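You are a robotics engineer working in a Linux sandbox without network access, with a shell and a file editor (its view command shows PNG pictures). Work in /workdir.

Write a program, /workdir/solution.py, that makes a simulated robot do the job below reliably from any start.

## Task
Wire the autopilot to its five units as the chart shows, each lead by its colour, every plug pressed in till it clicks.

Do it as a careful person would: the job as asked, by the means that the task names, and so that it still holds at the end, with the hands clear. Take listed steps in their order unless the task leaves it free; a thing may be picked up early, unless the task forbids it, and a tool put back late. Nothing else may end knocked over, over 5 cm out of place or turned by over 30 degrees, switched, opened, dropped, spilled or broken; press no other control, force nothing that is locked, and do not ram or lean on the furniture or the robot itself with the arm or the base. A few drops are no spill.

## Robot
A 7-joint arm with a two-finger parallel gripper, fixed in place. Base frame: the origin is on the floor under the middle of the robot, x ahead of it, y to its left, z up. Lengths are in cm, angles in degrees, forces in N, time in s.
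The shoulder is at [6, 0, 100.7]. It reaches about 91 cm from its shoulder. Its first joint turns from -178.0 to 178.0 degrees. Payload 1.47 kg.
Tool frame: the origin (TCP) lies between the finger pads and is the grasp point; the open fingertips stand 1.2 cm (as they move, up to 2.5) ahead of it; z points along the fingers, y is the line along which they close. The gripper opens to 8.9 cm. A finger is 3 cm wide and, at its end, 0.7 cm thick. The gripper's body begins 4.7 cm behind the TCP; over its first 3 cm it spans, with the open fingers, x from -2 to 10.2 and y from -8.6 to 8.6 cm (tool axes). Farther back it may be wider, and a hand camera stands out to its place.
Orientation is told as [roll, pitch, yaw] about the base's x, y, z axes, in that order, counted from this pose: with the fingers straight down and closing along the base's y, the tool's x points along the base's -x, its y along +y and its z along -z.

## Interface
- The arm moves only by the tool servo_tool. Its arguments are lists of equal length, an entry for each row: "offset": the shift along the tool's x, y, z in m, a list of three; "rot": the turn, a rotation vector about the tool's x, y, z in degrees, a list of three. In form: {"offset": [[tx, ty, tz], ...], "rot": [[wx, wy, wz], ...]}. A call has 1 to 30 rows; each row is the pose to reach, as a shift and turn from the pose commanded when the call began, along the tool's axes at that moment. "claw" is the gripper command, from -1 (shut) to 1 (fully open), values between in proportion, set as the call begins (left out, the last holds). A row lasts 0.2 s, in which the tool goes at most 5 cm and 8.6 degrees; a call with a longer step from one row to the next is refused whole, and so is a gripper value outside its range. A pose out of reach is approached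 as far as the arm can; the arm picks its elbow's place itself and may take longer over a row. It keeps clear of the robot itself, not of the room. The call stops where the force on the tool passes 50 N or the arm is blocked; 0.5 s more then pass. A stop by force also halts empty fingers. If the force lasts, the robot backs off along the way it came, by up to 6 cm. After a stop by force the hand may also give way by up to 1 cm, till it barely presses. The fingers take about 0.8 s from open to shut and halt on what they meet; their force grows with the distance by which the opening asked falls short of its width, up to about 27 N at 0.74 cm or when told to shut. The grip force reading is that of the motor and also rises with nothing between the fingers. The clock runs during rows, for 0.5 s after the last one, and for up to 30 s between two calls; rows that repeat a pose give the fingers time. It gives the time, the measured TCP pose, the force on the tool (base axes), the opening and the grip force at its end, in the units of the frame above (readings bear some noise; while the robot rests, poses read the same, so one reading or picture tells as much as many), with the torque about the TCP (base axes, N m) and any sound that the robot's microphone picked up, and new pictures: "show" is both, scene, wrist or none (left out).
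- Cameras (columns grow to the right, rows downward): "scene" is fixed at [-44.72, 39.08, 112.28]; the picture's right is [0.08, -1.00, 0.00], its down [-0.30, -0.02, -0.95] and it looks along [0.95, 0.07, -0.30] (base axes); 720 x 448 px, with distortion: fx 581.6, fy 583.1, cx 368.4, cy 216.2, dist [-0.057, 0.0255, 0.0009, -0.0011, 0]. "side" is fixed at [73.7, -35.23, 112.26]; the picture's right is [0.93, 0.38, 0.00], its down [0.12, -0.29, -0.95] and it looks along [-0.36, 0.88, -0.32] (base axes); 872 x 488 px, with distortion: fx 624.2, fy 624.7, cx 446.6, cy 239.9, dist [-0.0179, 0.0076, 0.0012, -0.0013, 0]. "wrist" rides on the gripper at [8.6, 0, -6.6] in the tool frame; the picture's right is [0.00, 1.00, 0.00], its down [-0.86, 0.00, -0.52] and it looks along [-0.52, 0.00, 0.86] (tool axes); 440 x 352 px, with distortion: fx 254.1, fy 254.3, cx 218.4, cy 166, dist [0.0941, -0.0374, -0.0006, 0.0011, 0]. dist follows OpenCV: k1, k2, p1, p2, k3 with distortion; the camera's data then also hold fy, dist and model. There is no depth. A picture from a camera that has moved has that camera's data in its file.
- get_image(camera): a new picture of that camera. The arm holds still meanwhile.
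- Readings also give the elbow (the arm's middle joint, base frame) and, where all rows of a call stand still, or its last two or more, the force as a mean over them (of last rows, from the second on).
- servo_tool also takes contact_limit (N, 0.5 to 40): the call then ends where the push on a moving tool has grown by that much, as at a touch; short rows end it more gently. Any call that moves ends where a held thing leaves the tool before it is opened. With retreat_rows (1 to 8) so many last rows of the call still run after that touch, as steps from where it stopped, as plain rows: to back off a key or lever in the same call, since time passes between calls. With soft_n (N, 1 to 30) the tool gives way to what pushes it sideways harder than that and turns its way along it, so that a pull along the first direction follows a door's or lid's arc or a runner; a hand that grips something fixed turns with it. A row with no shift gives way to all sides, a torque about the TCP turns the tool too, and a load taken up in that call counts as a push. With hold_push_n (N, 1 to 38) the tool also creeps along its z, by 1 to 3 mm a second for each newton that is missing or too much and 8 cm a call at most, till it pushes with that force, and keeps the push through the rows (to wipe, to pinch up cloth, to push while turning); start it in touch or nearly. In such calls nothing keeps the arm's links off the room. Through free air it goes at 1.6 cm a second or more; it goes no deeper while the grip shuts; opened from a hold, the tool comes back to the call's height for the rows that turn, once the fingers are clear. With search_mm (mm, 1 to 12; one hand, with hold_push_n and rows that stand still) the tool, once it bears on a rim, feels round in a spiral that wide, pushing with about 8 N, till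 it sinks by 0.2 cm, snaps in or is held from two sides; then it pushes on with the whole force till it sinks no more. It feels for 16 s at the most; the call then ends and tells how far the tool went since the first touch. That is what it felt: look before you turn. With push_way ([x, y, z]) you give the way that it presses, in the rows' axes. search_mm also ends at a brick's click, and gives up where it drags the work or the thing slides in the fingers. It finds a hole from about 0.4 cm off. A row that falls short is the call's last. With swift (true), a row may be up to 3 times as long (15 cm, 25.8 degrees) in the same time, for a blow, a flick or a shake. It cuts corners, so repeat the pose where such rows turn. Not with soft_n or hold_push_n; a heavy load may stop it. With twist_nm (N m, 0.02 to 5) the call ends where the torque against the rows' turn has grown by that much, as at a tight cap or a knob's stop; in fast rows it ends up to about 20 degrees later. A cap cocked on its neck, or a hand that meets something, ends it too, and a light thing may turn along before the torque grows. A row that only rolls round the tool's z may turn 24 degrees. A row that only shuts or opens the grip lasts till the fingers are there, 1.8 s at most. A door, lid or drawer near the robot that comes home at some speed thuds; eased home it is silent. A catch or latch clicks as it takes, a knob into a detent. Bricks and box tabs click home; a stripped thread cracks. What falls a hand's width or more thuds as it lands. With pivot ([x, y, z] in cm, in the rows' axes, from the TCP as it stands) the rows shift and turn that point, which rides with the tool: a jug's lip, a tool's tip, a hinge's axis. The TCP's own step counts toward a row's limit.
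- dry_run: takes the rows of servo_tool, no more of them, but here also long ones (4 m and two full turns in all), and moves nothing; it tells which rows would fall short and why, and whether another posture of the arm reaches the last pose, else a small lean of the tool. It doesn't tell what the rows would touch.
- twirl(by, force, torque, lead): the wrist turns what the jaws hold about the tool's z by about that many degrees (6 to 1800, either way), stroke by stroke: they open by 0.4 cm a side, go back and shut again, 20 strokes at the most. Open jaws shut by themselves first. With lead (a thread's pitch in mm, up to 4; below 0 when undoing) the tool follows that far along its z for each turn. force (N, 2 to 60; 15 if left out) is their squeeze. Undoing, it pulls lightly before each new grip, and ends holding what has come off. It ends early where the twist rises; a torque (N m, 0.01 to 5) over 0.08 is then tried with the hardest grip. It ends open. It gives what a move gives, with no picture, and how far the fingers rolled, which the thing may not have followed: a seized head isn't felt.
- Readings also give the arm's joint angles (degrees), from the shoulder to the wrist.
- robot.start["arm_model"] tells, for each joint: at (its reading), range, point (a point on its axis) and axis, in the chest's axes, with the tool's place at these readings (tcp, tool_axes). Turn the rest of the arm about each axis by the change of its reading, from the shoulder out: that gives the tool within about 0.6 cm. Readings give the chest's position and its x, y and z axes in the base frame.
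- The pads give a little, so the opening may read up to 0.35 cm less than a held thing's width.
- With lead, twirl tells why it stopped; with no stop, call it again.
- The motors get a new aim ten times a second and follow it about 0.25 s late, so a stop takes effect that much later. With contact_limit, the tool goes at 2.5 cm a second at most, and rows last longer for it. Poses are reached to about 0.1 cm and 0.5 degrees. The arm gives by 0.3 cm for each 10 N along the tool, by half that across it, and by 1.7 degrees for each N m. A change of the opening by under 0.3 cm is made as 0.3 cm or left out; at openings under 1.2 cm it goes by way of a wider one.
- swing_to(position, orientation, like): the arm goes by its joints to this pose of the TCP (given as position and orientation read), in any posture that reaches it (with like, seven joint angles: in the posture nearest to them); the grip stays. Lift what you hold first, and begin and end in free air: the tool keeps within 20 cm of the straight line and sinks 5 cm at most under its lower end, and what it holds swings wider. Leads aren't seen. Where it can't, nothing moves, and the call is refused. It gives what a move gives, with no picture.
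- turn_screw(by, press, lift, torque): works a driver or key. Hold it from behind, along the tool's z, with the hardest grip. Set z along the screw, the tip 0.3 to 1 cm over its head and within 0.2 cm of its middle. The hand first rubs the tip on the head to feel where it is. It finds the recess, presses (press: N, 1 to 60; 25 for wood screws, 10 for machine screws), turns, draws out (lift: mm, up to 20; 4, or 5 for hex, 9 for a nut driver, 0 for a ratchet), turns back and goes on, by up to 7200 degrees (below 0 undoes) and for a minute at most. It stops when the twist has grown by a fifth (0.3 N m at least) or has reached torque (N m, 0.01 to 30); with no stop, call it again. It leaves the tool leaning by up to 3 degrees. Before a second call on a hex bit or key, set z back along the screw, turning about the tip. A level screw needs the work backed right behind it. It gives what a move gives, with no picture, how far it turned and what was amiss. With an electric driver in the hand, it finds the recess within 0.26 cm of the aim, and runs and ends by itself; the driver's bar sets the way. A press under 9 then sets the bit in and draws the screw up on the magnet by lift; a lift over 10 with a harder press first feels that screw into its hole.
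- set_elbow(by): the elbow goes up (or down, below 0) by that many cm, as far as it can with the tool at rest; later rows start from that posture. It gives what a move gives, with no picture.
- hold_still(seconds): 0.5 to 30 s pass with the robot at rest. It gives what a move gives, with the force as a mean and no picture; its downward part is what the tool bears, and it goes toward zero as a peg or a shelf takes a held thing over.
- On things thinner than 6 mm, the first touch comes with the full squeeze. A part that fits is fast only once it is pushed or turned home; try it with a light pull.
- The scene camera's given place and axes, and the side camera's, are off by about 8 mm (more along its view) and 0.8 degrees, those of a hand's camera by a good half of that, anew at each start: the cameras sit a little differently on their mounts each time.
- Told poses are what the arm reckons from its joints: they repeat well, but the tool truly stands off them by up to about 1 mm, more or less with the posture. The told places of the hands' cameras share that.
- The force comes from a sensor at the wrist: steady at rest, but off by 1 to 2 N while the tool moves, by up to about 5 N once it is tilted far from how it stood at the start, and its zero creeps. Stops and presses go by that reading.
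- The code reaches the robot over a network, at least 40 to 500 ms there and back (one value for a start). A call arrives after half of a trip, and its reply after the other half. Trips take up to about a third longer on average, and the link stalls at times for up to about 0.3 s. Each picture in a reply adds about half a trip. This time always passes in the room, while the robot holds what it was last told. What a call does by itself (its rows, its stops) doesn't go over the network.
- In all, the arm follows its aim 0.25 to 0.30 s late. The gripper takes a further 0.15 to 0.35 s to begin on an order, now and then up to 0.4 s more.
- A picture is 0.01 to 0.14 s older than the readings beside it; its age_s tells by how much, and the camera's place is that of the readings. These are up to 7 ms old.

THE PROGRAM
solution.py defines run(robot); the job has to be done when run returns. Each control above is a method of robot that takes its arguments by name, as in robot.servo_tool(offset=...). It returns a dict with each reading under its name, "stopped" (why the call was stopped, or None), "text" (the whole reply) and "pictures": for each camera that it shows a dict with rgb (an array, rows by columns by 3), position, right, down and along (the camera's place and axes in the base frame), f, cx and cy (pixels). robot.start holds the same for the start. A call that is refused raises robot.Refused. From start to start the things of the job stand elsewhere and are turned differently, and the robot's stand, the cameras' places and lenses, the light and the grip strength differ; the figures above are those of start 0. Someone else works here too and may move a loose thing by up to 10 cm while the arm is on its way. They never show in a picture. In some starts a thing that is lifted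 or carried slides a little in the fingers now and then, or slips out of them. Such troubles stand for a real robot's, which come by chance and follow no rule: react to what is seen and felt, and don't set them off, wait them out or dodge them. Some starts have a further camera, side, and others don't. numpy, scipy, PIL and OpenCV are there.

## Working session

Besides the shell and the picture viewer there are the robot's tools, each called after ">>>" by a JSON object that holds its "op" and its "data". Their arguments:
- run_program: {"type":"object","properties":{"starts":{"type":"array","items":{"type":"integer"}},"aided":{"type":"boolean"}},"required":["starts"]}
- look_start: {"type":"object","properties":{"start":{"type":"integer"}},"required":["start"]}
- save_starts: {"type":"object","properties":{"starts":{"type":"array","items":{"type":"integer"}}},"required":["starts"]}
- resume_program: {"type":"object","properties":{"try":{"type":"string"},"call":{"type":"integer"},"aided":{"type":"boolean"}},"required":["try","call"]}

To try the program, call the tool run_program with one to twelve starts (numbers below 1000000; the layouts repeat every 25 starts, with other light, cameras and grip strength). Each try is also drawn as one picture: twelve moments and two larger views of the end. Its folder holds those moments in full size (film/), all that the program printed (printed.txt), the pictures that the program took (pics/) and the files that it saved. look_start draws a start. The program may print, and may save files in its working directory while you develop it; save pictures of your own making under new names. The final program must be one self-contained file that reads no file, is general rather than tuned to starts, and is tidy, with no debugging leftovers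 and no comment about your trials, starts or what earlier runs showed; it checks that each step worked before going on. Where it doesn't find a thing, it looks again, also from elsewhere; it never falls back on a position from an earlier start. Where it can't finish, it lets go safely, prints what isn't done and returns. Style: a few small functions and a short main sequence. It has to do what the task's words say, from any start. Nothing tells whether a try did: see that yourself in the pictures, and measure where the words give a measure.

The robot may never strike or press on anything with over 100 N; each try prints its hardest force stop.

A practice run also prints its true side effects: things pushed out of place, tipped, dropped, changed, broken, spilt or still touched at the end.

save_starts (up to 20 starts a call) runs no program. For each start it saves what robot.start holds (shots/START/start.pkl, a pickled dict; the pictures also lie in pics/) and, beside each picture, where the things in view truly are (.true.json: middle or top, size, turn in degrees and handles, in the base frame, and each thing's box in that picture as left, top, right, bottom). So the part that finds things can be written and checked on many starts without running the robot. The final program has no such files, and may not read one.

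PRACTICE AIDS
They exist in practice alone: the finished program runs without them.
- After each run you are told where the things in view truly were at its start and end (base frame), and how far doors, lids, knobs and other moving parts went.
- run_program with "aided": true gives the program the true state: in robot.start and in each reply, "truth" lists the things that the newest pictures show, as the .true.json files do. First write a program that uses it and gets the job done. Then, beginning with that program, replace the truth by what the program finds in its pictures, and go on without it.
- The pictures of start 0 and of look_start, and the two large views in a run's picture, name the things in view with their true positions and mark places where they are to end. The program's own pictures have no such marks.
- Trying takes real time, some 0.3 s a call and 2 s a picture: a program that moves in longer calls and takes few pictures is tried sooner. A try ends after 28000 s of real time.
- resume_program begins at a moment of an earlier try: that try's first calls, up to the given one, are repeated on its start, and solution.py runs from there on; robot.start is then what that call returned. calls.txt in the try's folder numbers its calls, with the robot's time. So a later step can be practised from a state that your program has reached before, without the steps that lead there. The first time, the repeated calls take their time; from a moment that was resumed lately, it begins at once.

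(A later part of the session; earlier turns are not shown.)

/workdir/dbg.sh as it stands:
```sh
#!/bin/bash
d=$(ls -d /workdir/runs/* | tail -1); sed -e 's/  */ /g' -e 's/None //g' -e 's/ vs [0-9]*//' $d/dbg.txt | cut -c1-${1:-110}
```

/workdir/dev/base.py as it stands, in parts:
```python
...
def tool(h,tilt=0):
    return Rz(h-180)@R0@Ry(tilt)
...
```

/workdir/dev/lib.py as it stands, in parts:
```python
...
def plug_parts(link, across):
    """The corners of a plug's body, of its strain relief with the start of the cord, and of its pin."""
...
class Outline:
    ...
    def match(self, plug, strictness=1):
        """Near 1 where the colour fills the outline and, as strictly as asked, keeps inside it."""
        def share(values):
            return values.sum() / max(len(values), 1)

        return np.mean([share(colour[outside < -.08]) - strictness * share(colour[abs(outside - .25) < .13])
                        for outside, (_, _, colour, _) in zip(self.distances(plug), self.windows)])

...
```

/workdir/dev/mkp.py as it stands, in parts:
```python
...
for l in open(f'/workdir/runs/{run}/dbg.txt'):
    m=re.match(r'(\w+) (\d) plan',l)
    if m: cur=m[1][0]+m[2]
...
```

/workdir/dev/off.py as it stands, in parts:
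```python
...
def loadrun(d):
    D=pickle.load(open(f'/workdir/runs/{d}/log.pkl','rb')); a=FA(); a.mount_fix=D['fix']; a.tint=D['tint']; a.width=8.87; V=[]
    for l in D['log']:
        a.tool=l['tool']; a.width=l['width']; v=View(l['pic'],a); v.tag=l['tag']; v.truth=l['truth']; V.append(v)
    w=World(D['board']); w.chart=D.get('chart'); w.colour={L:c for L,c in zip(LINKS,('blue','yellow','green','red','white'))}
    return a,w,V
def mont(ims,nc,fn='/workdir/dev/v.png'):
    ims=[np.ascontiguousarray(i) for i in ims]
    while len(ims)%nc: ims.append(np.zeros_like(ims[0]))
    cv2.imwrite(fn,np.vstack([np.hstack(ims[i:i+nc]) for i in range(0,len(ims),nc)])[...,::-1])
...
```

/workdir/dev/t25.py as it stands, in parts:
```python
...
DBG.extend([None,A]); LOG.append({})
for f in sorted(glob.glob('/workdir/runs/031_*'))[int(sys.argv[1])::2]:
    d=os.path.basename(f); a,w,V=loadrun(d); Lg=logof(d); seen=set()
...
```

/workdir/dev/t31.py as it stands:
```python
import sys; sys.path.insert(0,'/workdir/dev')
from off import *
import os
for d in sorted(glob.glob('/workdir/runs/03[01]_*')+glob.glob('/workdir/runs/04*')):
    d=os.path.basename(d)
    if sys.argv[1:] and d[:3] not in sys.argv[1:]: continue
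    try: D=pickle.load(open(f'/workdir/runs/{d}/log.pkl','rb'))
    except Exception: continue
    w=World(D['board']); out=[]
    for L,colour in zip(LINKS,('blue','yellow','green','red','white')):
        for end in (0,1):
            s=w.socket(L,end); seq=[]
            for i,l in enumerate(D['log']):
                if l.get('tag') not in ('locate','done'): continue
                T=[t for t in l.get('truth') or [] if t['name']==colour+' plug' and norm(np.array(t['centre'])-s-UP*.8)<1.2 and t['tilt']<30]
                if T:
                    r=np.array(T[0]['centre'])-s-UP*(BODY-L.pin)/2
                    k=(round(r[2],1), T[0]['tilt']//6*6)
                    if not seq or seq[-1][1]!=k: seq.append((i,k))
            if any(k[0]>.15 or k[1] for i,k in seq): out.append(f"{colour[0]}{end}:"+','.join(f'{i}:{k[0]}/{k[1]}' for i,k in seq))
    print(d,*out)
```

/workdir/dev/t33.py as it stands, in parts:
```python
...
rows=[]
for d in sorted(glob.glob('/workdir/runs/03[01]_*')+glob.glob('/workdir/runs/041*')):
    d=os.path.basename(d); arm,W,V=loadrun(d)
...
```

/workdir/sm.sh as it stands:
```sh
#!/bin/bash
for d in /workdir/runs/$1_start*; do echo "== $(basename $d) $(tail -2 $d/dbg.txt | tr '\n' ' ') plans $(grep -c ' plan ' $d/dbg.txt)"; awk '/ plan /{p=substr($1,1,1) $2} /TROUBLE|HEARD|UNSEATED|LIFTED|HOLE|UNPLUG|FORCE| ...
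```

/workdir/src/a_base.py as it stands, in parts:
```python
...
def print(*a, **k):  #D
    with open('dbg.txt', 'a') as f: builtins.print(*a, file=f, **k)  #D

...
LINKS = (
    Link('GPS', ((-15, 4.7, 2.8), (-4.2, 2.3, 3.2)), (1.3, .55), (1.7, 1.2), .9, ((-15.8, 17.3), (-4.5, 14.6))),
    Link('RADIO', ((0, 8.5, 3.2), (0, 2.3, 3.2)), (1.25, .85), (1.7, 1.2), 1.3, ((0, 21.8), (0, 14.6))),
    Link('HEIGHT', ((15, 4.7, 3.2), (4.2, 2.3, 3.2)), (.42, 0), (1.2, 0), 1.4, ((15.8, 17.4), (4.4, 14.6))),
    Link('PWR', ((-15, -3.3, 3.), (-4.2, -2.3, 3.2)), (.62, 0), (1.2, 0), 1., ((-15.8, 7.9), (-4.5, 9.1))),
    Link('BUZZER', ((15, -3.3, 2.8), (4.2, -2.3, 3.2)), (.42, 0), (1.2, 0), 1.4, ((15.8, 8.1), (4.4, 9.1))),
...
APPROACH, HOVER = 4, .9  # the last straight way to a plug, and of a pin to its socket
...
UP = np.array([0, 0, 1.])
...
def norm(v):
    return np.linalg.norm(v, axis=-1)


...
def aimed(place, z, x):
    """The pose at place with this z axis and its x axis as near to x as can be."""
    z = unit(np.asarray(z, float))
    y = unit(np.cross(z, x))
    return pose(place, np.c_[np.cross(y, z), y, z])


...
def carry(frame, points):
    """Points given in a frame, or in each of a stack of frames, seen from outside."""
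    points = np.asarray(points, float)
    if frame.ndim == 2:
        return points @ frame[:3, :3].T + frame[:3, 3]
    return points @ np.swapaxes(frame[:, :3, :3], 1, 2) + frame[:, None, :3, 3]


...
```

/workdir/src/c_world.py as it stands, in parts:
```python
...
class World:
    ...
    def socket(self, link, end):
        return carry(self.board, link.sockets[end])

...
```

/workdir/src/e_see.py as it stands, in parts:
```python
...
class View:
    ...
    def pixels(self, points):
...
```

>>> {"op": "run_program", "data": {"starts": [200,202,205,206,207,208,209,210,211,212,218,223], "aided": true}}

```text
start 200: the program ran to its end; ended at 2718 s after 1380 calls; force stops 0; side effects: none; picture: runs/045_start200/film.png
truly, at the start (base frame, cm): red lead middle [13.0, 65.5, 73.3]; red plug middle [18.3, 58.3, 73.6], turned -130.0 degrees; red plug middle [21.1, 61.6, 73.6], turned -130.0 degrees; blue lead middle [20.2, 69.3, 73.3]; blue plug middle [26.1, 62.6, 73.6], turned -124.0 degrees; blue plug middle [28.6, 66.2, 73.6], turned -124.0 degrees; yellow lead middle [23.9, 76.6, 73.3]; yellow plug middle [31.8, 72.0, 73.6], turned -106.0 degrees; yellow plug middle [33.0, 76.2, 73.6], turned -106.0 degrees; green lead middle [73.1, 28.7, 73.3]; green plug middle [65.1, 33.1, 73.6], turned 47.0 degrees; green plug middle [68.0, 36.4, 73.6], turned 47.0 degrees; white lead middle [65.2, 20.8, 73.3]; white plug middle [56.6, 24.0, 73.6], turned 56.0 degrees; white plug middle [59.1, 27.7, 73.6], turned 56.0 degrees
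truly, at the end (base frame, cm): red lead middle [36.1, 51.3, 80.8]; red plug middle [37.4, 46.2, 77.0], turned 83.0 degrees; red plug middle [29.1, 53.1, 76.8], turned 105.0 degrees; blue lead middle [37.5, 53.9, 79.1]; blue plug middle [34.7, 58.7, 76.7], turned 135.0 degrees; blue plug middle [40.7, 49.5, 77.1], turned -44.0 degrees; yellow lead middle [50.1, 48.5, 81.4]; yellow plug middle [48.0, 50.9, 76.9], turned 135.0 degrees; yellow plug middle [43.6, 46.5, 76.8], turned 135.0 degrees; green lead middle [52.3, 38.8, 81.6]; green plug middle [55.9, 37.5, 76.8], turned 63.0 degrees; green plug middle [46.6, 43.5, 76.8], turned -51.0 degrees; white lead middle [48.8, 38.4, 81.8]; white plug middle [43.3, 40.2, 76.8], turned 172.0 degrees; white plug middle [50.3, 31.9, 76.4], turned -166.0 degrees; wiring chart middle [64.9, 59.4, 87.5], turned -40.0 degrees

start 202: the program ran to its end; ended at 1349 s after 668 calls; force stops 0; side effects: none; picture: runs/045_start202/film.png
truly, at the start (base frame, cm): red lead middle [5.8, 50.9, 73.3]; red plug middle [10.1, 43.0, 73.6], turned -138.0 degrees; red plug middle [13.4, 45.9, 73.6], turned -138.0 degrees; blue lead middle [14.5, 56.6, 73.3]; blue plug middle [19.1, 48.8, 73.6], turned -135.0 degrees; blue plug middle [22.2, 52.0, 73.6], turned -135.0 degrees; yellow lead middle [20.0, 68.4, 73.3]; yellow plug middle [24.1, 60.2, 73.6], turned -139.0 degrees; yellow plug middle [27.5, 63.1, 73.6], turned -139.0 degrees; green lead middle [67.1, 14.0, 73.3]; green plug middle [60.1, 20.1, 73.6], turned 35.0 degrees; green plug middle [63.7, 22.6, 73.6], turned 35.0 degrees; white lead middle [65.0, 5.6, 73.3]; white plug middle [56.3, 8.5, 73.6], turned 58.0 degrees; white plug middle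 [58.6, 12.3, 73.6], turned 58.0 degrees; wiring chart middle [52.6, 50.9, 87.5], turned -50.0 degrees
truly, at the end (base frame, cm): red lead middle [27.2, 32.9, 79.1]; red plug middle [30.3, 32.0, 77.0], turned 83.0 degrees; red plug middle [22.0, 39.0, 76.8], turned 76.0 degrees; blue lead middle [32.6, 40.2, 83.6]; blue plug middle [27.6, 44.6, 76.7], turned -45.0 degrees; blue plug middle [33.6, 35.3, 77.0], turned 135.0 degrees; yellow lead middle [38.2, 38.6, 82.6]; yellow plug middle [36.6, 32.3, 76.9], turned 136.0 degrees; yellow plug middle [40.9, 36.7, 76.9], turned 135.0 degrees; green lead middle [45.2, 29.5, 82.4]; green plug middle [39.5, 29.3, 76.8], turned -128.0 degrees; green plug middle [48.9, 23.4, 76.8], turned 165.0 degrees; white lead middle [41.9, 24.4, 81.2]; white plug middle [36.3, 26.1, 76.8], turned 98.0 degrees; white plug middle [43.2, 17.7, 76.4], turned 165.0 degrees; wiring chart middle [52.6, 50.9, 87.5], turned -50.0 degrees

start 205: the program ran to its end; ended at 2913 s after 1544 calls; force stops 1, the hardest at 50 N; side effects: none; picture: runs/045_start205/film.png
truly, at the start (base frame, cm): red lead middle [7.5, 42.0, 73.3]; red plug middle [11.9, 34.2, 73.6], turned -137.0 degrees; red plug middle [15.1, 37.2, 73.6], turned -137.0 degrees; blue lead middle [9.3, 53.1, 73.3]; blue plug middle [13.1, 45.0, 73.6], turned -140.0 degrees; blue plug middle [16.5, 47.8, 73.6], turned -140.0 degrees; yellow lead middle [18.5, 51.7, 73.3]; yellow plug middle [18.8, 42.4, 73.6], turned -150.0 degrees; yellow plug middle [22.6, 44.5, 73.6], turned -150.0 degrees; green lead middle [68.6, 12.9, 73.3]; green plug middle [59.5, 14.1, 73.6], turned 69.0 degrees; green plug middle [61.1, 18.2, 73.6], turned 69.0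 degrees; white lead middle [60.7, 0.4, 73.3]; white plug middle [52.5, 4.7, 73.6], turned 49.0 degrees; white plug middle [55.5, 8.0, 73.6], turned 49.0 degrees; wiring chart middle [54.9, 40.4, 87.5], turned -46.0 degrees
truly, at the end (base frame, cm): red lead middle [28.2, 27.2, 79.5]; red plug middle [30.3, 25.0, 77.0], turned 164.0 degrees; red plug middle [22.0, 31.9, 76.8], turned 27.0 degrees; blue lead middle [30.6, 33.2, 78.3]; blue plug middle [33.6, 28.2, 77.1], turned 136.0 degrees; blue plug middle [27.6, 37.7, 76.8], turned 135.0 degrees; yellow lead middle [42.2, 24.2, 79.9]; yellow plug middle [40.9, 29.6, 76.9], turned 135.0 degrees; yellow plug middle [36.6, 25.2, 76.9], turned 135.0 degrees; green lead middle [45.5, 20.8, 80.3]; green plug middle [48.9, 16.3, 76.8], turned 160.0 degrees; green plug middle [39.5, 22.3, 76.8], turned -128.0 degrees; white lead middle [42.0, 17.3, 81.1]; white plug middle [36.3, 19.0, 76.8], turned -174.0 degrees; white plug middle [43.2, 10.7, 76.4], turned 149.0 degrees; wiring chart middle [54.9, 40.4, 87.5], turned -46.0 degrees

start 206: the program ran to its end; ended at 1414 s after 667 calls; force stops 0; side effects: none; picture: runs/045_start206/film.png
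truly, at the start (base frame, cm): red lead middle [12.0, 57.9, 73.3]; red plug middle [17.0, 50.4, 73.6], turned -133.0 degrees; red plug middle [19.9, 53.6, 73.6], turned -133.0 degrees; blue lead middle [20.6, 64.3, 73.3]; blue plug middle [25.2, 56.5, 73.6], turned -135.0 degrees; blue plug middle [28.3, 59.6, 73.6], turned -135.0 degrees; yellow lead middle [29.5, 74.4, 73.3]; yellow plug middle [31.4, 65.4, 73.6], turned -154.0 degrees; yellow plug middle [35.3, 67.3, 73.6], turned -154.0 degrees; green lead middle [74.1, 18.7, 73.3]; green plug middle [66.8, 24.2, 73.6], turned 39.0 degrees; green plug middle [70.2, 27.0, 73.6], turned 39.0 degrees; white lead middle [63.6, 10.0, 73.3]; white plug middle [55.1, 13.3, 73.6], turned 55.0 degrees; white plug middle [57.5, 16.9, 73.6], turned 55.0 degrees; wiring chart middle [55.6, 63.4, 87.5], turned -49.0 degrees
truly, at the end (base frame, cm): red lead middle [35.7, 44.2, 81.0]; red plug middle [37.4, 39.1, 77.0], turned 173.0 degrees; red plug middle [29.1, 46.0, 76.8], turned 60.0 degrees; blue lead middle [40.7, 48.0, 83.1]; blue plug middle [40.6, 42.3, 77.1], turned 135.0 degrees; blue plug middle [34.7, 51.7, 76.7], turned 135.0 degrees; yellow lead middle [48.9, 42.2, 84.0]; yellow plug middle [48.0, 43.8, 76.9], turned 135.0 degrees; yellow plug middle [43.6, 39.4, 76.9], turned 135.0 degrees; green lead middle [51.8, 36.1, 80.8]; green plug middle [55.9, 30.5, 76.8], turned -168.0 degrees; green plug middle [46.6, 36.4, 76.8], turned -52.0 degrees; white lead middle [48.9, 31.5, 81.0]; white plug middle [43.3, 33.1, 76.8], turned 172.0 degrees; white plug middle [50.3, 24.8, 76.4], turned 160.0 degrees; wiring chart middle [55.6, 63.4, 87.5], turned -49.0 degrees

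start 207: the program ran to its end; ended at 1406 s after 686 calls; force stops 0; side effects: none; picture: runs/045_start207/film.png
truly, at the start (base frame, cm): red lead middle [16.3, 44.9, 73.3]; red plug middle [22.5, 38.4, 73.6], turned -123.0 degrees; red plug middle [24.9, 42.1, 73.6], turned -123.0 degrees; blue lead middle [20.3, 56.1, 73.3]; blue plug middle [26.8, 49.9, 73.6], turned -119.0 degrees; blue plug middle [28.9, 53.7, 73.6], turned -119.0 degrees; yellow lead middle [33.6, 64.1, 73.3]; yellow plug middle [35.3, 55.0, 73.6], turned -155.0 degrees; yellow plug middle [39.3, 56.9, 73.6], turned -155.0 degrees; green lead middle [73.2, 3.1, 73.3]; green plug middle [66.4, 9.2, 73.6], turned 35.0 degrees; green plug middle [70.0, 11.7, 73.6], turned 35.0 degrees; white lead middle [64.7, -1.0, 73.3]; white plug middle [57.0, 4.0, 73.6], turned 43.0 degrees; white plug middle [60.2, 7.0, 73.6], turned 43.0 degrees; wiring chart middle [64.2, 41.4, 87.5], turned -57.0 degrees
truly, at the end (base frame, cm): red lead middle [39.0, 34.4, 81.9]; red plug middle [40.9, 28.5, 77.0], turned 160.0 degrees; red plug middle [32.6, 35.4, 76.8], turned 74.0 degrees; blue lead middle [43.3, 36.5, 83.6]; blue plug middle [38.3, 41.1, 76.7], turned -45.0 degrees; blue plug middle [44.2, 31.7, 77.1], turned 135.0 degrees; yellow lead middle [48.6, 34.5, 83.7]; yellow plug middle [47.2, 28.8, 76.9], turned 135.0 degrees; yellow plug middle [51.6, 33.1, 76.9], turned 135.0 degrees; green lead middle [56.4, 25.4, 82.3]; green plug middle [50.1, 25.8, 76.8], turned -132.0 degrees; green plug middle [59.5, 19.9, 76.8], turned 150.0 degrees; white lead middle [53.0, 20.9, 80.3]; white plug middle [53.8, 14.2, 76.4], turned 132.0 degrees; white plug middle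 [46.9, 22.5, 76.8], turned 97.0 degrees; wiring chart middle [64.2, 41.4, 87.5], turned -57.0 degrees

start 208: the program ran to its end; ended at 1362 s after 737 calls; force stops 0; side effects: none; picture: runs/045_start208/film.png
truly, at the start (base frame, cm): red lead middle [12.7, 57.2, 73.3]; red plug middle [14.9, 48.5, 73.6], turned -153.0 degrees; red plug middle [18.8, 50.5, 73.6], turned -153.0 degrees; blue lead middle [16.3, 61.7, 73.3]; blue plug middle [21.0, 54.0, 73.6], turned -134.0 degrees; blue plug middle [24.0, 57.2, 73.6], turned -134.0 degrees; yellow lead middle [25.5, 71.1, 73.3]; yellow plug middle [29.1, 62.7, 73.6], turned -143.0 degrees; yellow plug middle [32.6, 65.4, 73.6], turned -143.0 degrees; green lead middle [65.4, 12.5, 73.3]; green plug middle [59.4, 19.6, 73.6], turned 26.0 degrees; green plug middle [63.4, 21.5, 73.6], turned 26.0 degrees; white lead middle [64.6, 7.8, 73.4]; white plug middle [55.6, 10.7, 73.6], turned 60.0 degrees; white plug middle [58.3, 14.4, 73.6], turned 58.0 degrees; wiring chart middle [55.5, 49.7, 87.5], turned -48.0 degrees
truly, at the end (base frame, cm): red lead middle [32.7, 40.2, 80.2]; red plug middle [33.9, 35.6, 77.0], turned 142.0 degrees; red plug middle [25.5, 42.5, 76.8], turned 92.0 degrees; blue lead middle [37.0, 44.5, 83.5]; blue plug middle [37.1, 38.8, 77.1], turned 135.0 degrees; blue plug middle [31.2, 48.1, 76.7], turned 136.0 degrees; yellow lead middle [45.0, 38.7, 83.6]; yellow plug middle [44.5, 40.2, 76.9], turned 135.0 degrees; yellow plug middle [40.1, 35.9, 76.9], turned -45.0 degrees; green lead middle [49.3, 32.6, 82.1]; green plug middle [43.1, 32.9, 76.8], turned -143.0 degrees; green plug middle [52.4, 26.9, 76.8], turned 163.0 degrees; white lead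 middle [42.8, 28.1, 79.4]; white plug middle [39.8, 29.6, 76.8], turned -173.0 degrees; white plug middle [46.7, 21.3, 76.4], turned -162.0 degrees; wiring chart middle [55.5, 49.7, 87.5], turned -48.0 degrees

start 209: the program ran to its end; ended at 1307 s after 689 calls; force stops 0; side effects: none; picture: runs/045_start209/film.png
truly, at the start (base frame, cm): red lead middle [9.2, 58.7, 73.3]; red plug middle [13.1, 50.6, 73.6], turned -141.0 degrees; red plug middle [16.5, 53.4, 73.6], turned -141.0 degrees; blue lead middle [17.0, 60.0, 73.3]; blue plug middle [22.2, 52.6, 73.6], turned -130.0 degrees; blue plug middle [25.1, 56.0, 73.6], turned -130.0 degrees; yellow lead middle [22.8, 66.4, 73.3]; yellow plug middle [27.5, 58.5, 73.6], turned -135.0 degrees; yellow plug middle [30.6, 61.6, 73.6], turned -135.0 degrees; green lead middle [65.0, 13.2, 73.3]; green plug middle [57.2, 18.1, 73.6], turned 44.0 degrees; green plug middle [60.3, 21.2, 73.6], turned 44.0 degrees; white lead middle [56.0, 5.3, 73.3]; white plug middle [50.4, 12.6, 73.6], turned 24.0 degrees; white plug middle [54.4, 14.4, 73.6], turned 24.0 degrees
truly, at the end (base frame, cm): red lead middle [32.2, 38.2, 79.5]; red plug middle [33.9, 35.6, 77.0], turned 146.0 degrees; red plug middle [25.5, 42.5, 76.8], turned 60.0 degrees; blue lead middle [36.6, 45.1, 82.9]; blue plug middle [37.1, 38.8, 77.1], turned 135.0 degrees; blue plug middle [31.2, 48.1, 76.7], turned 135.0 degrees; yellow lead middle [45.9, 38.1, 81.6]; yellow plug middle [44.5, 40.2, 76.9], turned 136.0 degrees; yellow plug middle [40.1, 35.8, 76.9], turned -44.0 degrees; green lead middle [49.1, 32.9, 82.1]; green plug middle [43.1, 32.9, 76.8], turned 160.0 degrees; green plug middle [52.4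, 26.9, 76.8], turned 169.0 degrees; white lead middle [43.4, 28.2, 79.4]; white plug middle [39.8, 29.6, 76.8], turned 172.0 degrees; white plug middle [46.7, 21.3, 76.4], turned -166.0 degrees; wiring chart middle [51.9, 55.3, 87.5], turned -43.0 degrees

start 210: the program ran to its end; ended at 1550 s after 849 calls; force stops 0; side effects: none; picture: runs/045_start210/film.png
truly, at the start (base frame, cm): red lead middle [8.2, 49.1, 73.3]; red plug middle [13.4, 41.7, 73.6], turned -131.0 degrees; red plug middle [16.3, 45.0, 73.6], turned -131.0 degrees; blue lead middle [13.7, 54.5, 73.3]; blue plug middle [19.7, 47.8, 73.6], turned -123.0 degrees; blue plug middle [22.1, 51.5, 73.6], turned -123.0 degrees; yellow lead middle [35.3, 64.3, 73.3]; yellow plug middle [36.1, 55.1, 73.6], turned -161.0 degrees; yellow plug middle [40.3, 56.5, 73.6], turned -161.0 degrees; green lead middle [60.5, 7.0, 73.6]; green plug middle [56.2, 15.2, 73.6], turned 15.0 degrees; green plug middle [60.5, 16.1, 73.6], turned 14.0 degrees; white lead middle [58.3, 6.7, 73.3]; white plug middle [49.2, 6.2, 73.6], turned 77.0 degrees; white plug middle [49.9, 10.8, 73.6], turned 78.0 degrees; wiring chart middle [60.6, 37.8, 87.5], turned -52.0 degrees
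truly, at the end (base frame, cm): red lead middle [27.6, 38.8, 81.2]; red plug middle [30.3, 32.0, 77.0], turned 114.0 degrees; red plug middle [22.0, 39.0, 76.8], turned 46.0 degrees; blue lead middle [33.7, 40.9, 81.0]; blue plug middle [33.6, 35.3, 77.1], turned 135.0 degrees; blue plug middle [27.6, 44.6, 76.7], turned 134.0 degrees; yellow lead middle [38.0, 38.6, 80.3]; yellow plug middle [36.5, 32.3, 76.8], turned 135.0 degrees; yellow plug middle [41.0, 36.7, 76.9], turned 136.0 degrees; green lead middle [45.9, 25.3, 79.5]; green plug middle [39.5, 29.3, 76.8], turned -112.0 degrees; green plug middle [48.9, 23.4, 76.8], turned -167.0 degrees; white lead middle [41.8, 24.6, 81.0]; white plug middle [36.3, 26.1, 76.8], turned 89.0 degrees; white plug middle [43.2, 17.8, 76.4], turned 170.0 degrees; wiring chart middle [60.6, 37.8, 87.5], turned -52.0 degrees

start 211: the program ran to its end; ended at 1282 s after 722 calls; force stops 0; side effects: none; picture: runs/045_start211/film.png
truly, at the start (base frame, cm): red lead middle [14.0, 55.8, 73.3]; red plug middle [20.4, 49.4, 73.6], turned -121.0 degrees; red plug middle [22.7, 53.2, 73.6], turned -121.0 degrees; blue lead middle [21.6, 64.1, 73.3]; blue plug middle [26.0, 56.2, 73.6], turned -136.0 degrees; blue plug middle [29.2, 59.2, 73.6], turned -136.0 degrees; yellow lead middle [28.4, 63.5, 73.3]; yellow plug middle [34.9, 56.7, 73.6], turned -107.0 degrees; yellow plug middle [36.2, 60.9, 73.6], turned -107.0 degrees; green lead middle [77.3, 19.5, 73.3]; green plug middle [72.8, 27.6, 73.6], turned 15.0 degrees; green plug middle [77.1, 28.7, 73.6], turned 15.0 degrees; white lead middle [63.2, 6.1, 73.3]; white plug middle [58.6, 14.1, 73.6], turned 17.0 degrees; white plug middle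 [62.8, 15.3, 73.6], turned 17.0 degrees
truly, at the end (base frame, cm): red lead middle [39.8, 40.2, 80.5]; red plug middle [40.9, 35.5, 77.1], turned 172.0 degrees; red plug middle [32.6, 42.5, 76.8], turned 89.0 degrees; blue lead middle [44.0, 44.3, 83.4]; blue plug middle [44.2, 38.8, 77.0], turned 135.0 degrees; blue plug middle [38.3, 48.1, 76.7], turned 135.0 degrees; yellow lead middle [48.2, 41.7, 80.5]; yellow plug middle [51.6, 40.2, 76.9], turned 135.0 degrees; yellow plug middle [47.2, 35.9, 76.9], turned -44.0 degrees; green lead middle [55.3, 32.7, 80.9]; green plug middle [59.5, 27.0, 76.8], turned -165.0 degrees; green plug middle [50.1, 32.9, 76.8], turned -38.0 degrees; white lead middle [52.7, 27.8, 81.5]; white plug middle [46.9, 29.6, 76.9], turned 174.0 degrees; white plug middle [53.8, 21.3, 76.4], turned 149.0 degrees; wiring chart middle [59.1, 57.4, 87.5], turned -51.0 degrees

start 212: the program ran to its end; ended at 1119 s after 651 calls; force stops 0; side effects: none; picture: runs/045_start212/film.png
truly, at the start (base frame, cm): red lead middle [5.7, 49.2, 73.3]; red plug middle [11.6, 42.4, 73.6], turned -126.0 degrees; red plug middle [14.1, 45.9, 73.6], turned -126.0 degrees; blue lead middle [13.6, 57.2, 73.3]; blue plug middle [18.1, 49.5, 73.6], turned -135.0 degrees; blue plug middle [21.2, 52.6, 73.6], turned -135.0 degrees; yellow lead middle [18.8, 62.4, 73.3]; yellow plug middle [24.0, 54.8, 73.6], turned -131.0 degrees; yellow plug middle [26.9, 58.1, 73.6], turned -131.0 degrees; green lead middle [61.0, 8.2, 73.3]; green plug middle [56.2, 16.0, 73.6], turned 18.0 degrees; green plug middle [60.3, 17.4, 73.6], turned 18.0 degrees; white lead middle [58.1, 1.4, 73.3]; white plug middle [50.4, 6.4, 73.6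], turned 44.0 degrees; white plug middle [53.6, 9.5, 73.6], turned 44.0 degrees; wiring chart middle [47.6, 52.7, 87.5], turned -42.0 degrees
truly, at the end (base frame, cm): red lead middle [28.5, 34.3, 79.5]; red plug middle [30.3, 32.0, 77.0], turned 128.0 degrees; red plug middle [22.0, 39.0, 76.8], turned 76.0 degrees; blue lead middle [33.2, 41.6, 82.8]; blue plug middle [33.6, 35.3, 77.1], turned 135.0 degrees; blue plug middle [27.7, 44.6, 76.7], turned 134.0 degrees; yellow lead middle [42.8, 35.2, 82.2]; yellow plug middle [40.9, 36.7, 76.9], turned 135.0 degrees; yellow plug middle [36.6, 32.3, 76.9], turned 136.0 degrees; green lead middle [45.2, 29.6, 82.2]; green plug middle [39.5, 29.3, 76.8], turned -128.0 degrees; green plug middle [48.9, 23.4, 76.8], turned 165.0 degrees; white lead middle [40.1, 23.9, 78.1]; white plug middle [36.3, 26.1, 76.8], turned -156.0 degrees; white plug middle [43.2, 17.7, 76.4], turned -161.0 degrees; wiring chart middle [47.6, 52.7, 87.5], turned -42.0 degrees

start 218: the program ran to its end; ended at 1602 s after 775 calls; force stops 0; side effects: none; picture: runs/045_start218/film.png
truly, at the start (base frame, cm): red lead middle [14.8, 50.5, 73.3]; red plug middle [21.3, 44.3, 73.6], turned -120.0 degrees; red plug middle [23.5, 48.1, 73.6], turned -120.0 degrees; blue lead middle [24.3, 52.1, 73.3]; blue plug middle [29.6, 44.8, 73.6], turned -130.0 degrees; blue plug middle [32.4, 48.2, 73.6], turned -130.0 degrees; yellow lead middle [35.0, 64.6, 73.3]; yellow plug middle [35.4, 55.4, 73.6], turned -164.0 degrees; yellow plug middle [39.6, 56.6, 73.6], turned -164.0 degrees; green lead middle [73.8, 8.8, 73.3]; green plug middle [66.8, 14.7, 73.6], turned 36.0 degrees; green plug middle [70.4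, 17.3, 73.6], turned 36.0 degrees; white lead middle [68.5, -3.9, 73.3]; white plug middle [62.8, 3.3, 73.6], turned 25.0 degrees; white plug middle [66.8, 5.1, 73.6], turned 25.0 degrees
truly, at the end (base frame, cm): red lead middle [38.1, 35.4, 81.3]; red plug middle [40.9, 28.5, 77.0], turned 157.0 degrees; red plug middle [32.6, 35.4, 76.8], turned 42.0 degrees; blue lead middle [44.0, 37.8, 81.7]; blue plug middle [44.2, 31.7, 77.1], turned 135.0 degrees; blue plug middle [38.2, 41.1, 76.7], turned 134.0 degrees; yellow lead middle [48.7, 34.8, 82.7]; yellow plug middle [47.2, 28.8, 76.9], turned 136.0 degrees; yellow plug middle [51.5, 33.2, 76.9], turned 135.0 degrees; green lead middle [56.2, 25.7, 81.4]; green plug middle [50.1, 25.8, 76.8], turned -127.0 degrees; green plug middle [59.5, 19.9, 76.8], turned -162.0 degrees; white lead middle [52.5, 20.8, 81.1]; white plug middle [46.9, 22.5, 76.8], turned -174.0 degrees; white plug middle [53.8, 14.2, 76.4], turned -177.0 degrees; wiring chart middle [64.9, 45.0, 87.5], turned -52.0 degrees

start 223: the program ran to its end; ended at 1336 s after 735 calls; force stops 0; side effects: none; picture: runs/045_start223/film.png
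truly, at the start (base frame, cm): red lead middle [15.2, 34.8, 73.3]; red plug middle [21.0, 27.9, 73.6], turned -126.0 degrees; red plug middle [23.6, 31.4, 73.6], turned -126.0 degrees; blue lead middle [17.6, 44.1, 73.3]; blue plug middle [23.3, 37.2, 73.6], turned -126.0 degrees; blue plug middle [25.9, 40.7, 73.6], turned -126.0 degrees; yellow lead middle [39.8, 51.3, 73.3]; yellow plug middle [39.2, 42.2, 73.6], turned -170.0 degrees; yellow plug middle [43.5, 42.9, 73.6], turned -170.0 degrees; green lead middle [71.1, -1.2, 73.3]; green plug middle [61.9, -0.1, 73.6], turned 70.0 degrees; green plug middle [63.5, 4.0, 73.6], turned 70.0 degrees; white lead middle [64.4, -12.7, 73.3]; white plug middle [56.6, -7.9, 73.6], turned 45.0 degrees; white plug middle [59.7, -4.8, 73.6], turned 45.0 degrees; wiring chart middle [64.8, 26.3, 87.5], turned -39.0 degrees
truly, at the end (base frame, cm): red lead middle [33.9, 25.1, 82.1]; red plug middle [29.1, 24.8, 76.8], turned -148.0 degrees; red plug middle [37.4, 17.9, 77.0], turned -102.0 degrees; blue lead middle [41.1, 26.8, 79.9]; blue plug middle [40.7, 21.2, 77.1], turned 135.0 degrees; blue plug middle [34.7, 30.5, 76.7], turned 135.0 degrees; yellow lead middle [48.5, 20.5, 84.7]; yellow plug middle [48.0, 22.5, 76.9], turned 135.0 degrees; yellow plug middle [43.6, 18.2, 76.9], turned 134.0 degrees; green lead middle [52.6, 15.1, 82.1]; green plug middle [46.6, 15.2, 76.8], turned -128.0 degrees; green plug middle [55.9, 9.3, 76.8], turned 161.0 degrees; white lead middle [48.9, 10.3, 81.0]; white plug middle [43.3, 11.9, 76.8], turned -172.0 degrees; white plug middle [50.3, 3.6, 76.4], turned 167.0 degrees; wiring chart middle [64.8, 26.3, 87.5], turned -39.0 degrees
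```

```bash
cd /workdir && ./sm.sh 045 && cd dev && python3 t31.py 045; grep -h -e lifts -e LIFTED ../runs/045*/dbg.txt
```

```text
== 045_start200 All five leads are wired. t 2717.8  plans 19
b1:HOLE x1;g0:HEARD pop x1;g0:arm was stopped: the x1;g1:HOLE x2;g1:UNPLUG x1;g1:loose plug was found x4;g1:plug did not click x1;g1:plug is not where x1;w0:HOLE x1;y1:HOLE x1;y1:jammed x1;
== 045_start202 All five leads are wired. t 1348.7  plans 11
y0:refused x1;
== 045_start205 All five leads are wired. t 2912.9  plans 21
b1:plug did not click x1;g0:HEARD pop x1;g1:FORCE x1;g1:UNPLUG x1;g1:loose plug was found x5;g1:plug did not click x1;g1:refused x1;y0:HEARD pop x1;y1:UNPLUG x1;y1:is in the way x1;y1:plug is out of x2;
== 045_start206 All five leads are wired. t 1413.7  plans 11
r0:HOLE x1;
== 045_start207 All five leads are wired. t 1404.9  plans 11
b0:HOLE x1;
== 045_start208 All five leads are wired. t 1361.8  plans 12
y1:plug did not click x1;
== 045_start209 All five leads are wired. t 1306.2  plans 11

== 045_start210 All five leads are wired. t 1549.5  plans 12
y0:jammed x1;y0:plug did not click x1;
== 045_start211 All five leads are wired. t 1281.7  plans 12
b1:HOLE x1;
== 045_start212 All five leads are wired. t 1119.2  plans 10
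w0:HOLE x1;
== 045_start218 All five leads are wired. t 1601.6  plans 12
y0:is in the way x1;
== 045_start223 All five leads are wired. t 1336.1  plans 12
b1:jammed x2;b1:refused x1;g0:HEARD thud x1;g0:arm was stopped: the x1;
045_start200
045_start202
045_start205 b0:57:0.0/0,71:0.1/6
045_start206
045_start207
045_start208
045_start209
045_start210
045_start211
045_start212
045_start218
045_start223
   lifts 10 b0 5/0.08/0.37 b1 7/0.12/0.36 g0 5/-0.02/0.35 g1 8/0.02/0.45 r0 5/0.04/0.36 r1 8/0.04/0.39 w0 5/-0.02/0.39 w1 8/-0.04/0.26 y0 5/0.02/0.30 y1 10/-0.02/0.22
   lifts 10 b0 5/0.12/0.38 b1 7/0.08/0.39 g0 5/0.04/0.36 g1 8/0.06/0.42 r0 5/0.08/0.32 r1 7/0.06/0.36 w0 5/-0.00/0.38 w1 7/-0.02/0.24 y0 3/-0.00/0.32 y1 8/0.04/0.19
   lifts 10 b0 5/0.16/0.29 b1 8/0.10/0.34 g0 5/-0.00/0.30 g1 7/0.04/0.39 r0 5/0.02/0.31 r1 6/0.02/0.29 w0 5/-0.02/0.38 w1 7/0.02/0.23 y0 4/0.06/0.31 y1 10/0.04/0.18
   lifts 10 b0 5/0.12/0.34 b1 6/0.08/0.37 g0 5/-0.00/0.31 g1 7/0.04/0.39 r0 5/0.04/0.33 r1 6/0.06/0.35 w0 5/-0.00/0.35 w1 7/-0.00/0.23 y0 7/0.04/0.26 y1 10/-0.00/0.19
   lifts 10 b0 5/0.04/0.43 b1 6/0.04/0.40 g0 5/-0.00/0.35 g1 7/-0.00/0.44 r0 5/0.02/0.35 r1 6/0.02/0.40 w0 5/-0.02/0.40 w1 7/-0.02/0.24 y0 3/-0.00/0.32 y1 8/0.02/0.19
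   lifts 10 b0 5/0.18/0.30 b1 6/0.10/0.35 g0 5/0.04/0.31 g1 7/0.06/0.39 r0 5/0.06/0.33 r1 7/0.06/0.36 w0 5/0.02/0.36 w1 7/0.02/0.23 y0 8/0.04/0.28 y1 10/0.08/0.18
   lifts 10 b0 5/0.12/0.41 b1 6/0.08/0.37 g0 5/0.04/0.34 g1 7/0.06/0.44 r0 5/0.06/0.35 r1 7/0.04/0.37 w0 5/-0.00/0.40 w1 7/-0.02/0.25 y0 6/0.04/0.32 y1 10/0.14/0.20
   lifts 10 b0 5/0.12/0.36 b1 7/0.10/0.36 g0 5/0.04/0.31 g1 8/0.06/0.39 r0 5/0.06/0.32 r1 7/0.04/0.36 w0 5/-0.00/0.38 w1 7/0.02/0.22 y0 3/0.02/0.31 y1 8/-0.00/0.18
   lifts 10 b0 5/0.14/0.31 b1 6/0.12/0.33 g0 5/0.06/0.31 g1 7/0.10/0.38 r0 5/0.06/0.31 r1 6/0.08/0.30 w0 5/-0.02/0.33 w1 7/0.16/0.22 y0 8/0.10/0.26 y1 10/0.02/0.18
   lifts 10 b0 5/0.10/0.39 b1 7/0.08/0.39 g0 5/0.04/0.35 g1 8/0.04/0.41 r0 5/0.06/0.33 r1 7/0.04/0.36 w0 5/0.02/0.40 w1 7/-0.00/0.25 y0 4/0.04/0.32 y1 10/0.06/0.21
   lifts 10 b0 5/0.08/0.43 b1 6/0.08/0.43 g0 5/-0.00/0.37 g1 7/0.02/0.47 r0 5/0.04/0.37 r1 6/0.02/0.43 w0 5/-0.00/0.41 w1 7/-0.00/0.25 y0 6/0.06/0.34 y1 10/0.12/0.20
   lifts 10 b0 5/0.10/0.36 b1 7/0.12/0.37 g0 5/-0.00/0.32 g1 7/0.06/0.40 r0 5/0.06/0.33 r1 6/0.06/0.39 w0 5/-0.00/0.41 w1 7/-0.00/0.26 y0 5/-0.00/0.35 y1 9/0.10/0.20
```

```bash
cd /workdir && for s in 200 205; do sed -e 's/  */ /g' -e 's/None //g' -e 's/ vs [0-9]*//' runs/045_start$s/dbg.txt | cut -c1-150 | grep -v -e '^ ready' | awk '/^green 0 plan/{f=1} /^red 0/{f=0} f'; echo; done; grep -h -B7 -A3 'did not click' runs/045_start2{08,10}/dbg.txt | sed -e 's/  */ /g' | cut -c1-150;  grep -h -m1 -B9 -A3 'did not click' runs/045_start205/dbg.txt | sed -e 's/  */ /g' | cut -c1-150
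```

```text
green 0 plan c21 g2 a14A b1 w1.2 at[24 8] y-177 dip-0 roll-0 rest[28 7] y139 move none t 891.7 n 64
 grip 1.2 [-0.04 0.01 -0.01] true[-0.01 0.14 0.43] tilt 90
 then c20 g2 a14A b1 w1.2 at[24 8] y-177 dip-0 roll-0 rest[28 7] y172
 hover 1.17 true[-0.17 0.13 0.3 ] tilt 2
 felt [ 0.22 -0.63]
 press 22 True [-0.08 -0.2 -0.67] 0.12
green 1 plan c14 g6 a23A b0 w1.2 at[31 11] y-4 dip-0 roll0 move none t 1001.4 n 71
 grip 1.12 [-0.04 0.01 -0.02] true[-0.01 -0.09 0.05] tilt 90
 then c13 g6 a23A b0 w1.2 at[30 11] y-4 dip-0 roll0
 wind 122.0 [-32. 122.] 16.0
 hover 1.12 true[-0.11 0.07 0.11] tilt 4
 felt [ 0.09 0.07 0.05 -0. -0.05]
 press 22 False [-0.05 0.31 -0.36] -0.92
 felt [ 0.09 0.07 0.05 -0. -0.05 -0.05 -0.05 -0.05 -0.36]
 press 22 False [ 0.02 0.12 -1.4 ] 0.31
 press 25 False [ 0.03 -0.01 -1.35] 0.26
 press 28 False [ 0.02 -0.16 -1.32] 0.23
 felt [ 0.09 0.07 0.05 -0. -0.05 -0.05 -0.05 -0.05 -0.36 -0.36 -0.36 -0.36 -1.36]
 failed true[-0.04 -0.15 -0.35] tilt 83
 TROUBLE the plug did not click t 1135.9
 put none
 HOLE b0 1
 TROUBLE no loose plug was found t 1287.2
 HOLE b0 1
green 1 plan c30 g20 a35A b-1 w1.2 at[4 2] y-94 dip22 roll0 move none t 1360.4 n 111
 TROUBLE the plug is not where it was seen t 1375.9
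 TROUBLE no loose plug was found t 1523.9
 TROUBLE no loose plug was found t 1665.0
 TROUBLE no loose plug was found t 1795.1
 UNPLUG green 0
green 0 plan c5 g0 a35A b0 w1.2 at[15 5] y0 dip90 roll0 rest[31 14] y-83 move none t 1799.9 n 184
 grip 1.12 [-0. -0. -0.02] true[-0.15 -0.03 0.01] tilt 1
 then c5 g0 a35A b0 w1.2 at[15 5] y0 dip90 roll0 rest[31 14] y-169
 HEARD pop 1830.4
 TROUBLE the arm was stopped: the held thing left the tool; the commanded pose is now the measured one t 1830.4
green 0 plan none move c8 g5 a10B b-1 w1.2 at[20 4] y26 dip45 roll0 rest[28 8] y56 t 1861.1 n 189
 grip 1.17 [ 0.05 -0.06 -0.2 ] true[ 0.59 -0.13 0.44] tilt 69
 put c8 g5 a10B b-1 w1.2 at[20 4] y27 dip45 roll-0 rest[28 8] y57
green 0 plan c6 g1 a14A b-1 w1.2 at[29 9] y52 dip-0 roll-0 rest[28 7] y-128 move none t 1934.7 n 195
 grip 1.12 [-0.02 -0.06 -0.03] true[-0.01 -0.21 0.35] tilt 91
 then c5 g1 a14A b-1 w1.2 at[29 9] y52 dip-0 roll-0 rest[28 7] y-46
 hover 1.12 true[-0.14 0.01 0.31] tilt 1
 felt [ 0.25 -0.58]
 press 22 True [-0.04 -0.16 -0.8 ] 0.23
green 1 plan c9 g2 a19A b-1 w1.2 at[25 12] y52 dip-0 roll-0 move none t 2035.3 n 202
 grip 1.12 [-0.03 -0.05 -0.01] true[-0.01 -0.17 0.35] tilt 92
 then c8 g2 a19A b-1 w1.2 at[25 12] y52 dip-0 roll-0
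 wind 66.0 [24. 47.] 14.0
 hover 1.12 true[-0.01 0.15 0.35] tilt 2
 felt [ 0.25 -0.63]
 press 22 True [-0.09 -0.1 -0.66] 0.14

green 0 plan c9 g0 a14A b1 w1.2 at[24 10] y-157 dip-0 roll-0 rest[34 5] y-14 move none t 1062.8 n 82
 grip 1.22 [ 0.03 -0.01 -0.02] true[-0.04 -0.04 0.23] tilt 90
 then c9 g0 a14A b1 w1.2 at[24 10] y-156 dip-0 roll-0 rest[34 5] y-34
 hover 1.12 true[-0.13 0.05 0.31] tilt 1
 felt [ 0.22 -0.62]
 press 22 True [ 0.06 -0.11 -1.11] 0.55
green 1 plan c7 g0 a55B b0 w1.2 at[24 6] y1 dip24 roll0 move none t 1169.3 n 89
 grip 1.12 [ 0. 0.04 -0.03] true[-0.39 0.05 -0.23] tilt 84
 then c6 g0 a55B b0 w1.2 at[24 6] y1 dip24 roll0
 wind 107.0 [-11. 107.] 15.0
 hover 1.12 true[-0.44 0.01 -0.25] tilt 19
 felt [-0.46 -0.51 -0.63]
 press 22 False [-0.15 0.92 -1.15] -0.08
 felt [-0.46 -0.51 -0.63 -0.63 -0.63 -0.63 -1.77]
 press 22 False [-0.08 -0.07 0.04] -0.26
 FORCE ol passed its 1260.2 [6. 1. 6.]
 press 25 False [ 0.41 -0.67 0.27] -0.49
 felt [-0.46 -0.51 -0.63 -0.63 -0.63 -0.63 -1.77 -1.77 -1.77 -1.77 -1.19]
 failed true[ 0.1 -0.49 0.26] tilt 85
 TROUBLE the plug did not click t 1271.8
 TROUBLE no loose plug was found t 1426.4
 TROUBLE no loose plug was found t 1566.8
 TROUBLE no loose plug was found t 1701.2
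 TROUBLE no loose plug was found t 1838.0
 TROUBLE no loose plug was found t 1978.4
 UNPLUG green 0
green 0 plan c8 g0 a60B b-0 w1.2 at[15 5] y0 dip90 roll0 rest[31 14] y-84 move none t 1978.4 n 213
 grip 1.22 [-0.07 -0. -0.05] true[ 0.04 -0.02 0.04] tilt 0
 then c6 g0 a60B b-0 w1.2 at[15 5] y0 dip90 roll0 rest[31 14] y76
 HEARD pop 2019.7
 hover 1.22 true[ 0.06 -0. -0.01] tilt 0
 felt [-0.01 -0.86]
 press 22 True [-0.04 -0.02 -0.69] 0.14
green 1 plan none move c2 g0 a0B b1 w1.2 at[25 11] y-40 dip-0 roll0 rest[31 14] y30 t 2092.6 n 219
 grip 1.15 [ 0.02 -0. -0.02] true[-0.04 -0. 0.05] tilt 90
 put c2 g0 a0B b1 w1.2 at[25 11] y-40 dip-0 roll0 rest[31 14] y30
 wind 87.0 [-87. -0.] 17.0
green 1 plan c18 g4 a19A b1 w1.2 at[31 13] y-12 dip0 roll0 move none t 2163.0 n 225
 grip 1.12 [ 0.06 -0.04 -0.03] true[-0.04 -0.05 0.17] tilt 83
 then c18 g4 a19A b1 w1.2 at[31 13] y-11 dip0 roll0
 wind 107.0 [-48. 107.] 18.0
 refused [ -95. 52. 88. 158. 57. 23. -140.] [ -89. 57. 89. 160. 71. 14. -152.]
 hover 1.12 true[0.05 0.05 0.2 ] tilt 7
 felt [ 0.13 0.11 0.15 0.11 0.15 0.07 -0.02]
 press 22 True [ 0.03 0.14 -1.53] 0.3

 then c24 g11 a28A b1 w1.7 at[-1 1] y-117 dip0 roll0
 wind 43.0 [-32. -0.] 12.0
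 hover 1.72 true[0.07 0.05 0.05] tilt 1 vs 0
 felt [ 0.01 -0.73]
 press 22 False [-0.16 -0.11 -0.31] -0.25
 felt [ 0.01 -0.73 -0.73 -0.73 -0.73 -0.74]
 failed true[0.05 0.01 0.04] tilt 1 vs 1
 TROUBLE the plug did not click t 361.5
 put c29 g11 a28A b1 w1.7 at[-1 1] y-117 dip0 roll0 rest[-2 0] y-100
 wind 1.0 [-0. 0.] 8.0
yellow 1 plan c7 g3 a23A b1 w1.2 at[-1 1] y-130 dip3 roll-42 move none t 410.4 n 39
--
 grip 1.23 [0.01 0.85 0.09] true[ 0.08 -0.03 -0.05] tilt 102 vs 94
 then c27 g5 a50B b-1 w1.2 at[-21 17] y27 dip-4 roll-41 rest[-2 0] y138
 hover 1.2 true[ 0.13 -0.01 0. ] tilt 7 vs 0
 felt [-0.03 -0.09 -0.11 -0.05 -0.08 -0.05 -0.08 -0.11 -0.04 0.01 0.01 -0.07 -0.03 -0.05 -0.06 -0.07 -0.11 -0.66]
 press 22 False [-0.15 0.18 -0.44] -0.26
 felt [-0.03 -0.09 -0.11 -0.05 -0.08 -0.05 -0.08 -0.11 -0.04 0.01 0.01 -0.07 -0.03 -0.05 -0.06 -0.07 -0.11 -0.66 -0.66 -0.66 -0.66 -0.59 -0.03]
 failed true[0.17 0. 0.09] tilt 6 vs 1
 TROUBLE the plug did not click t 363.3
 put c7 g5 a50B b-1 w1.2 at[-21 17] y27 dip-4 roll-41 rest[-23 14] y57
yellow 0 plan c15 g0 a28A b1 w1.2 at[-22 15] y92 dip19 roll0 rest[ 0 -1] y27 move none t 409.0 n 32
 ready 0.92 0.98 [ 0. -0.03 -0.03] true[ 0.02 -0.01 0.05] tilt 72 vs 71
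 then c9 g2 a45B b1 w1.2 at[-28 19] y138 dip1 roll27
 wind 99.0 [ 8. 13.] 17.0
 hover 1.22 true[-0.03 0.05 0.27] tilt 21 vs 0
 felt [0.26 0.04]
 press 22 False [ 0.05 0.01 -0.05] -0.63
 felt [ 0.26 0.04 0.04 0.04 0.04 0.11 0.12 -0. ]
 press 22 False [ 0.01 0. -0.07] -0.71
 felt [ 0.26 0.04 0.04 0.04 0.04 0.11 0.12 -0. -0. -0. -0. -0. ]
 failed true[0.01 0.06 0.2 ] tilt 23 vs 0
 TROUBLE the plug did not click t 913.2
 put c5 g2 a45B b1 w1.2 at[-28 19] y138 dip1 roll27 rest[-31 14] y150
 wind 67.0 [13. -0.] 16.0
blue 1 plan c12 g3 a50B b1 w1.2 at[-30 15] y120 dip-0 roll0 move none t 964.6 n 75
```

```bash
cd /workdir/dev && cat > t35.py <<'EOF'
import sys; sys.path.insert(0,'/workdir/dev')
from off import *
import os,re
S=[]
for d in sorted(glob.glob('/workdir/runs/031_*')+glob.glob('/workdir/runs/041*')+glob.glob('/workdir/runs/045*')):
    b=os.path.basename(d); arm,W,V=loadrun(b); H=[v for v in V if v.tag=='hover']
    names=[]
    for l in open(d+'/dbg.txt'):
        m=re.match(r'(\w+) (\d) plan',l)
        if m: cur=m[1][0]+m[2]
        if l.startswith('   hover'): names.append(cur)
    for v,n in zip(H,names):
        li,end='bygrw'.index(n[0]),int(n[1]); L=LINKS[li]; s=W.socket(L,end)
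        plug=aimed(s+(L.pin+HOVER)*UP,-UP,np.cross(v.tool[:3,1],-UP))
        T=[t for t in v.truth or [] if t['name']==W.colour[L]+' plug']
        if not T or not .95<v.width<2: continue
        t=min(T,key=lambda t:norm(plug[:3,3]-t['centre']))
        S.append(dict(run=b,name=n,li=li,v=v,plug=plug,truth=t,colour=W.colour[L]))
pickle.dump(S,open('hover.pkl','wb')); builtins.print(len(S))
S.sort(key=lambda s:-s['truth']['tilt']); ims=[]
for s in S[:16]+S[60:68]:
    v,L=s['v'],LINKS[s['li']]; across=min((L.body[0],L.body[1] or 9),key=lambda a:abs(a-v.width))
    u=v.pixels(carry(s['plug'],-UP*1.2)).astype(int); k=2; im=cv2.resize(np.pad(v.rgb,((70,70),(50,50),(0,0)))[u[1]:u[1]+140,u[0]:u[0]+100],None,fx=k,fy=k,interpolation=cv2.INTER_CUBIC)
    for part in plug_parts(L,across):
        cv2.polylines(im,[cv2.convexHull(np.float32((v.pixels(carry(s['plug'],part))-u+(50.5,70.5))*k)).astype(np.int32)],True,(255,0,255),1)
    cv2.putText(im,f"{s['run'][-3:]} {s['name']} {s['truth']['tilt']}",(2,14),0,.5,(0,255,255),1); ims.append(im)
mont(ims,8)
EOF
python3 t35.py
```

```text
365
```

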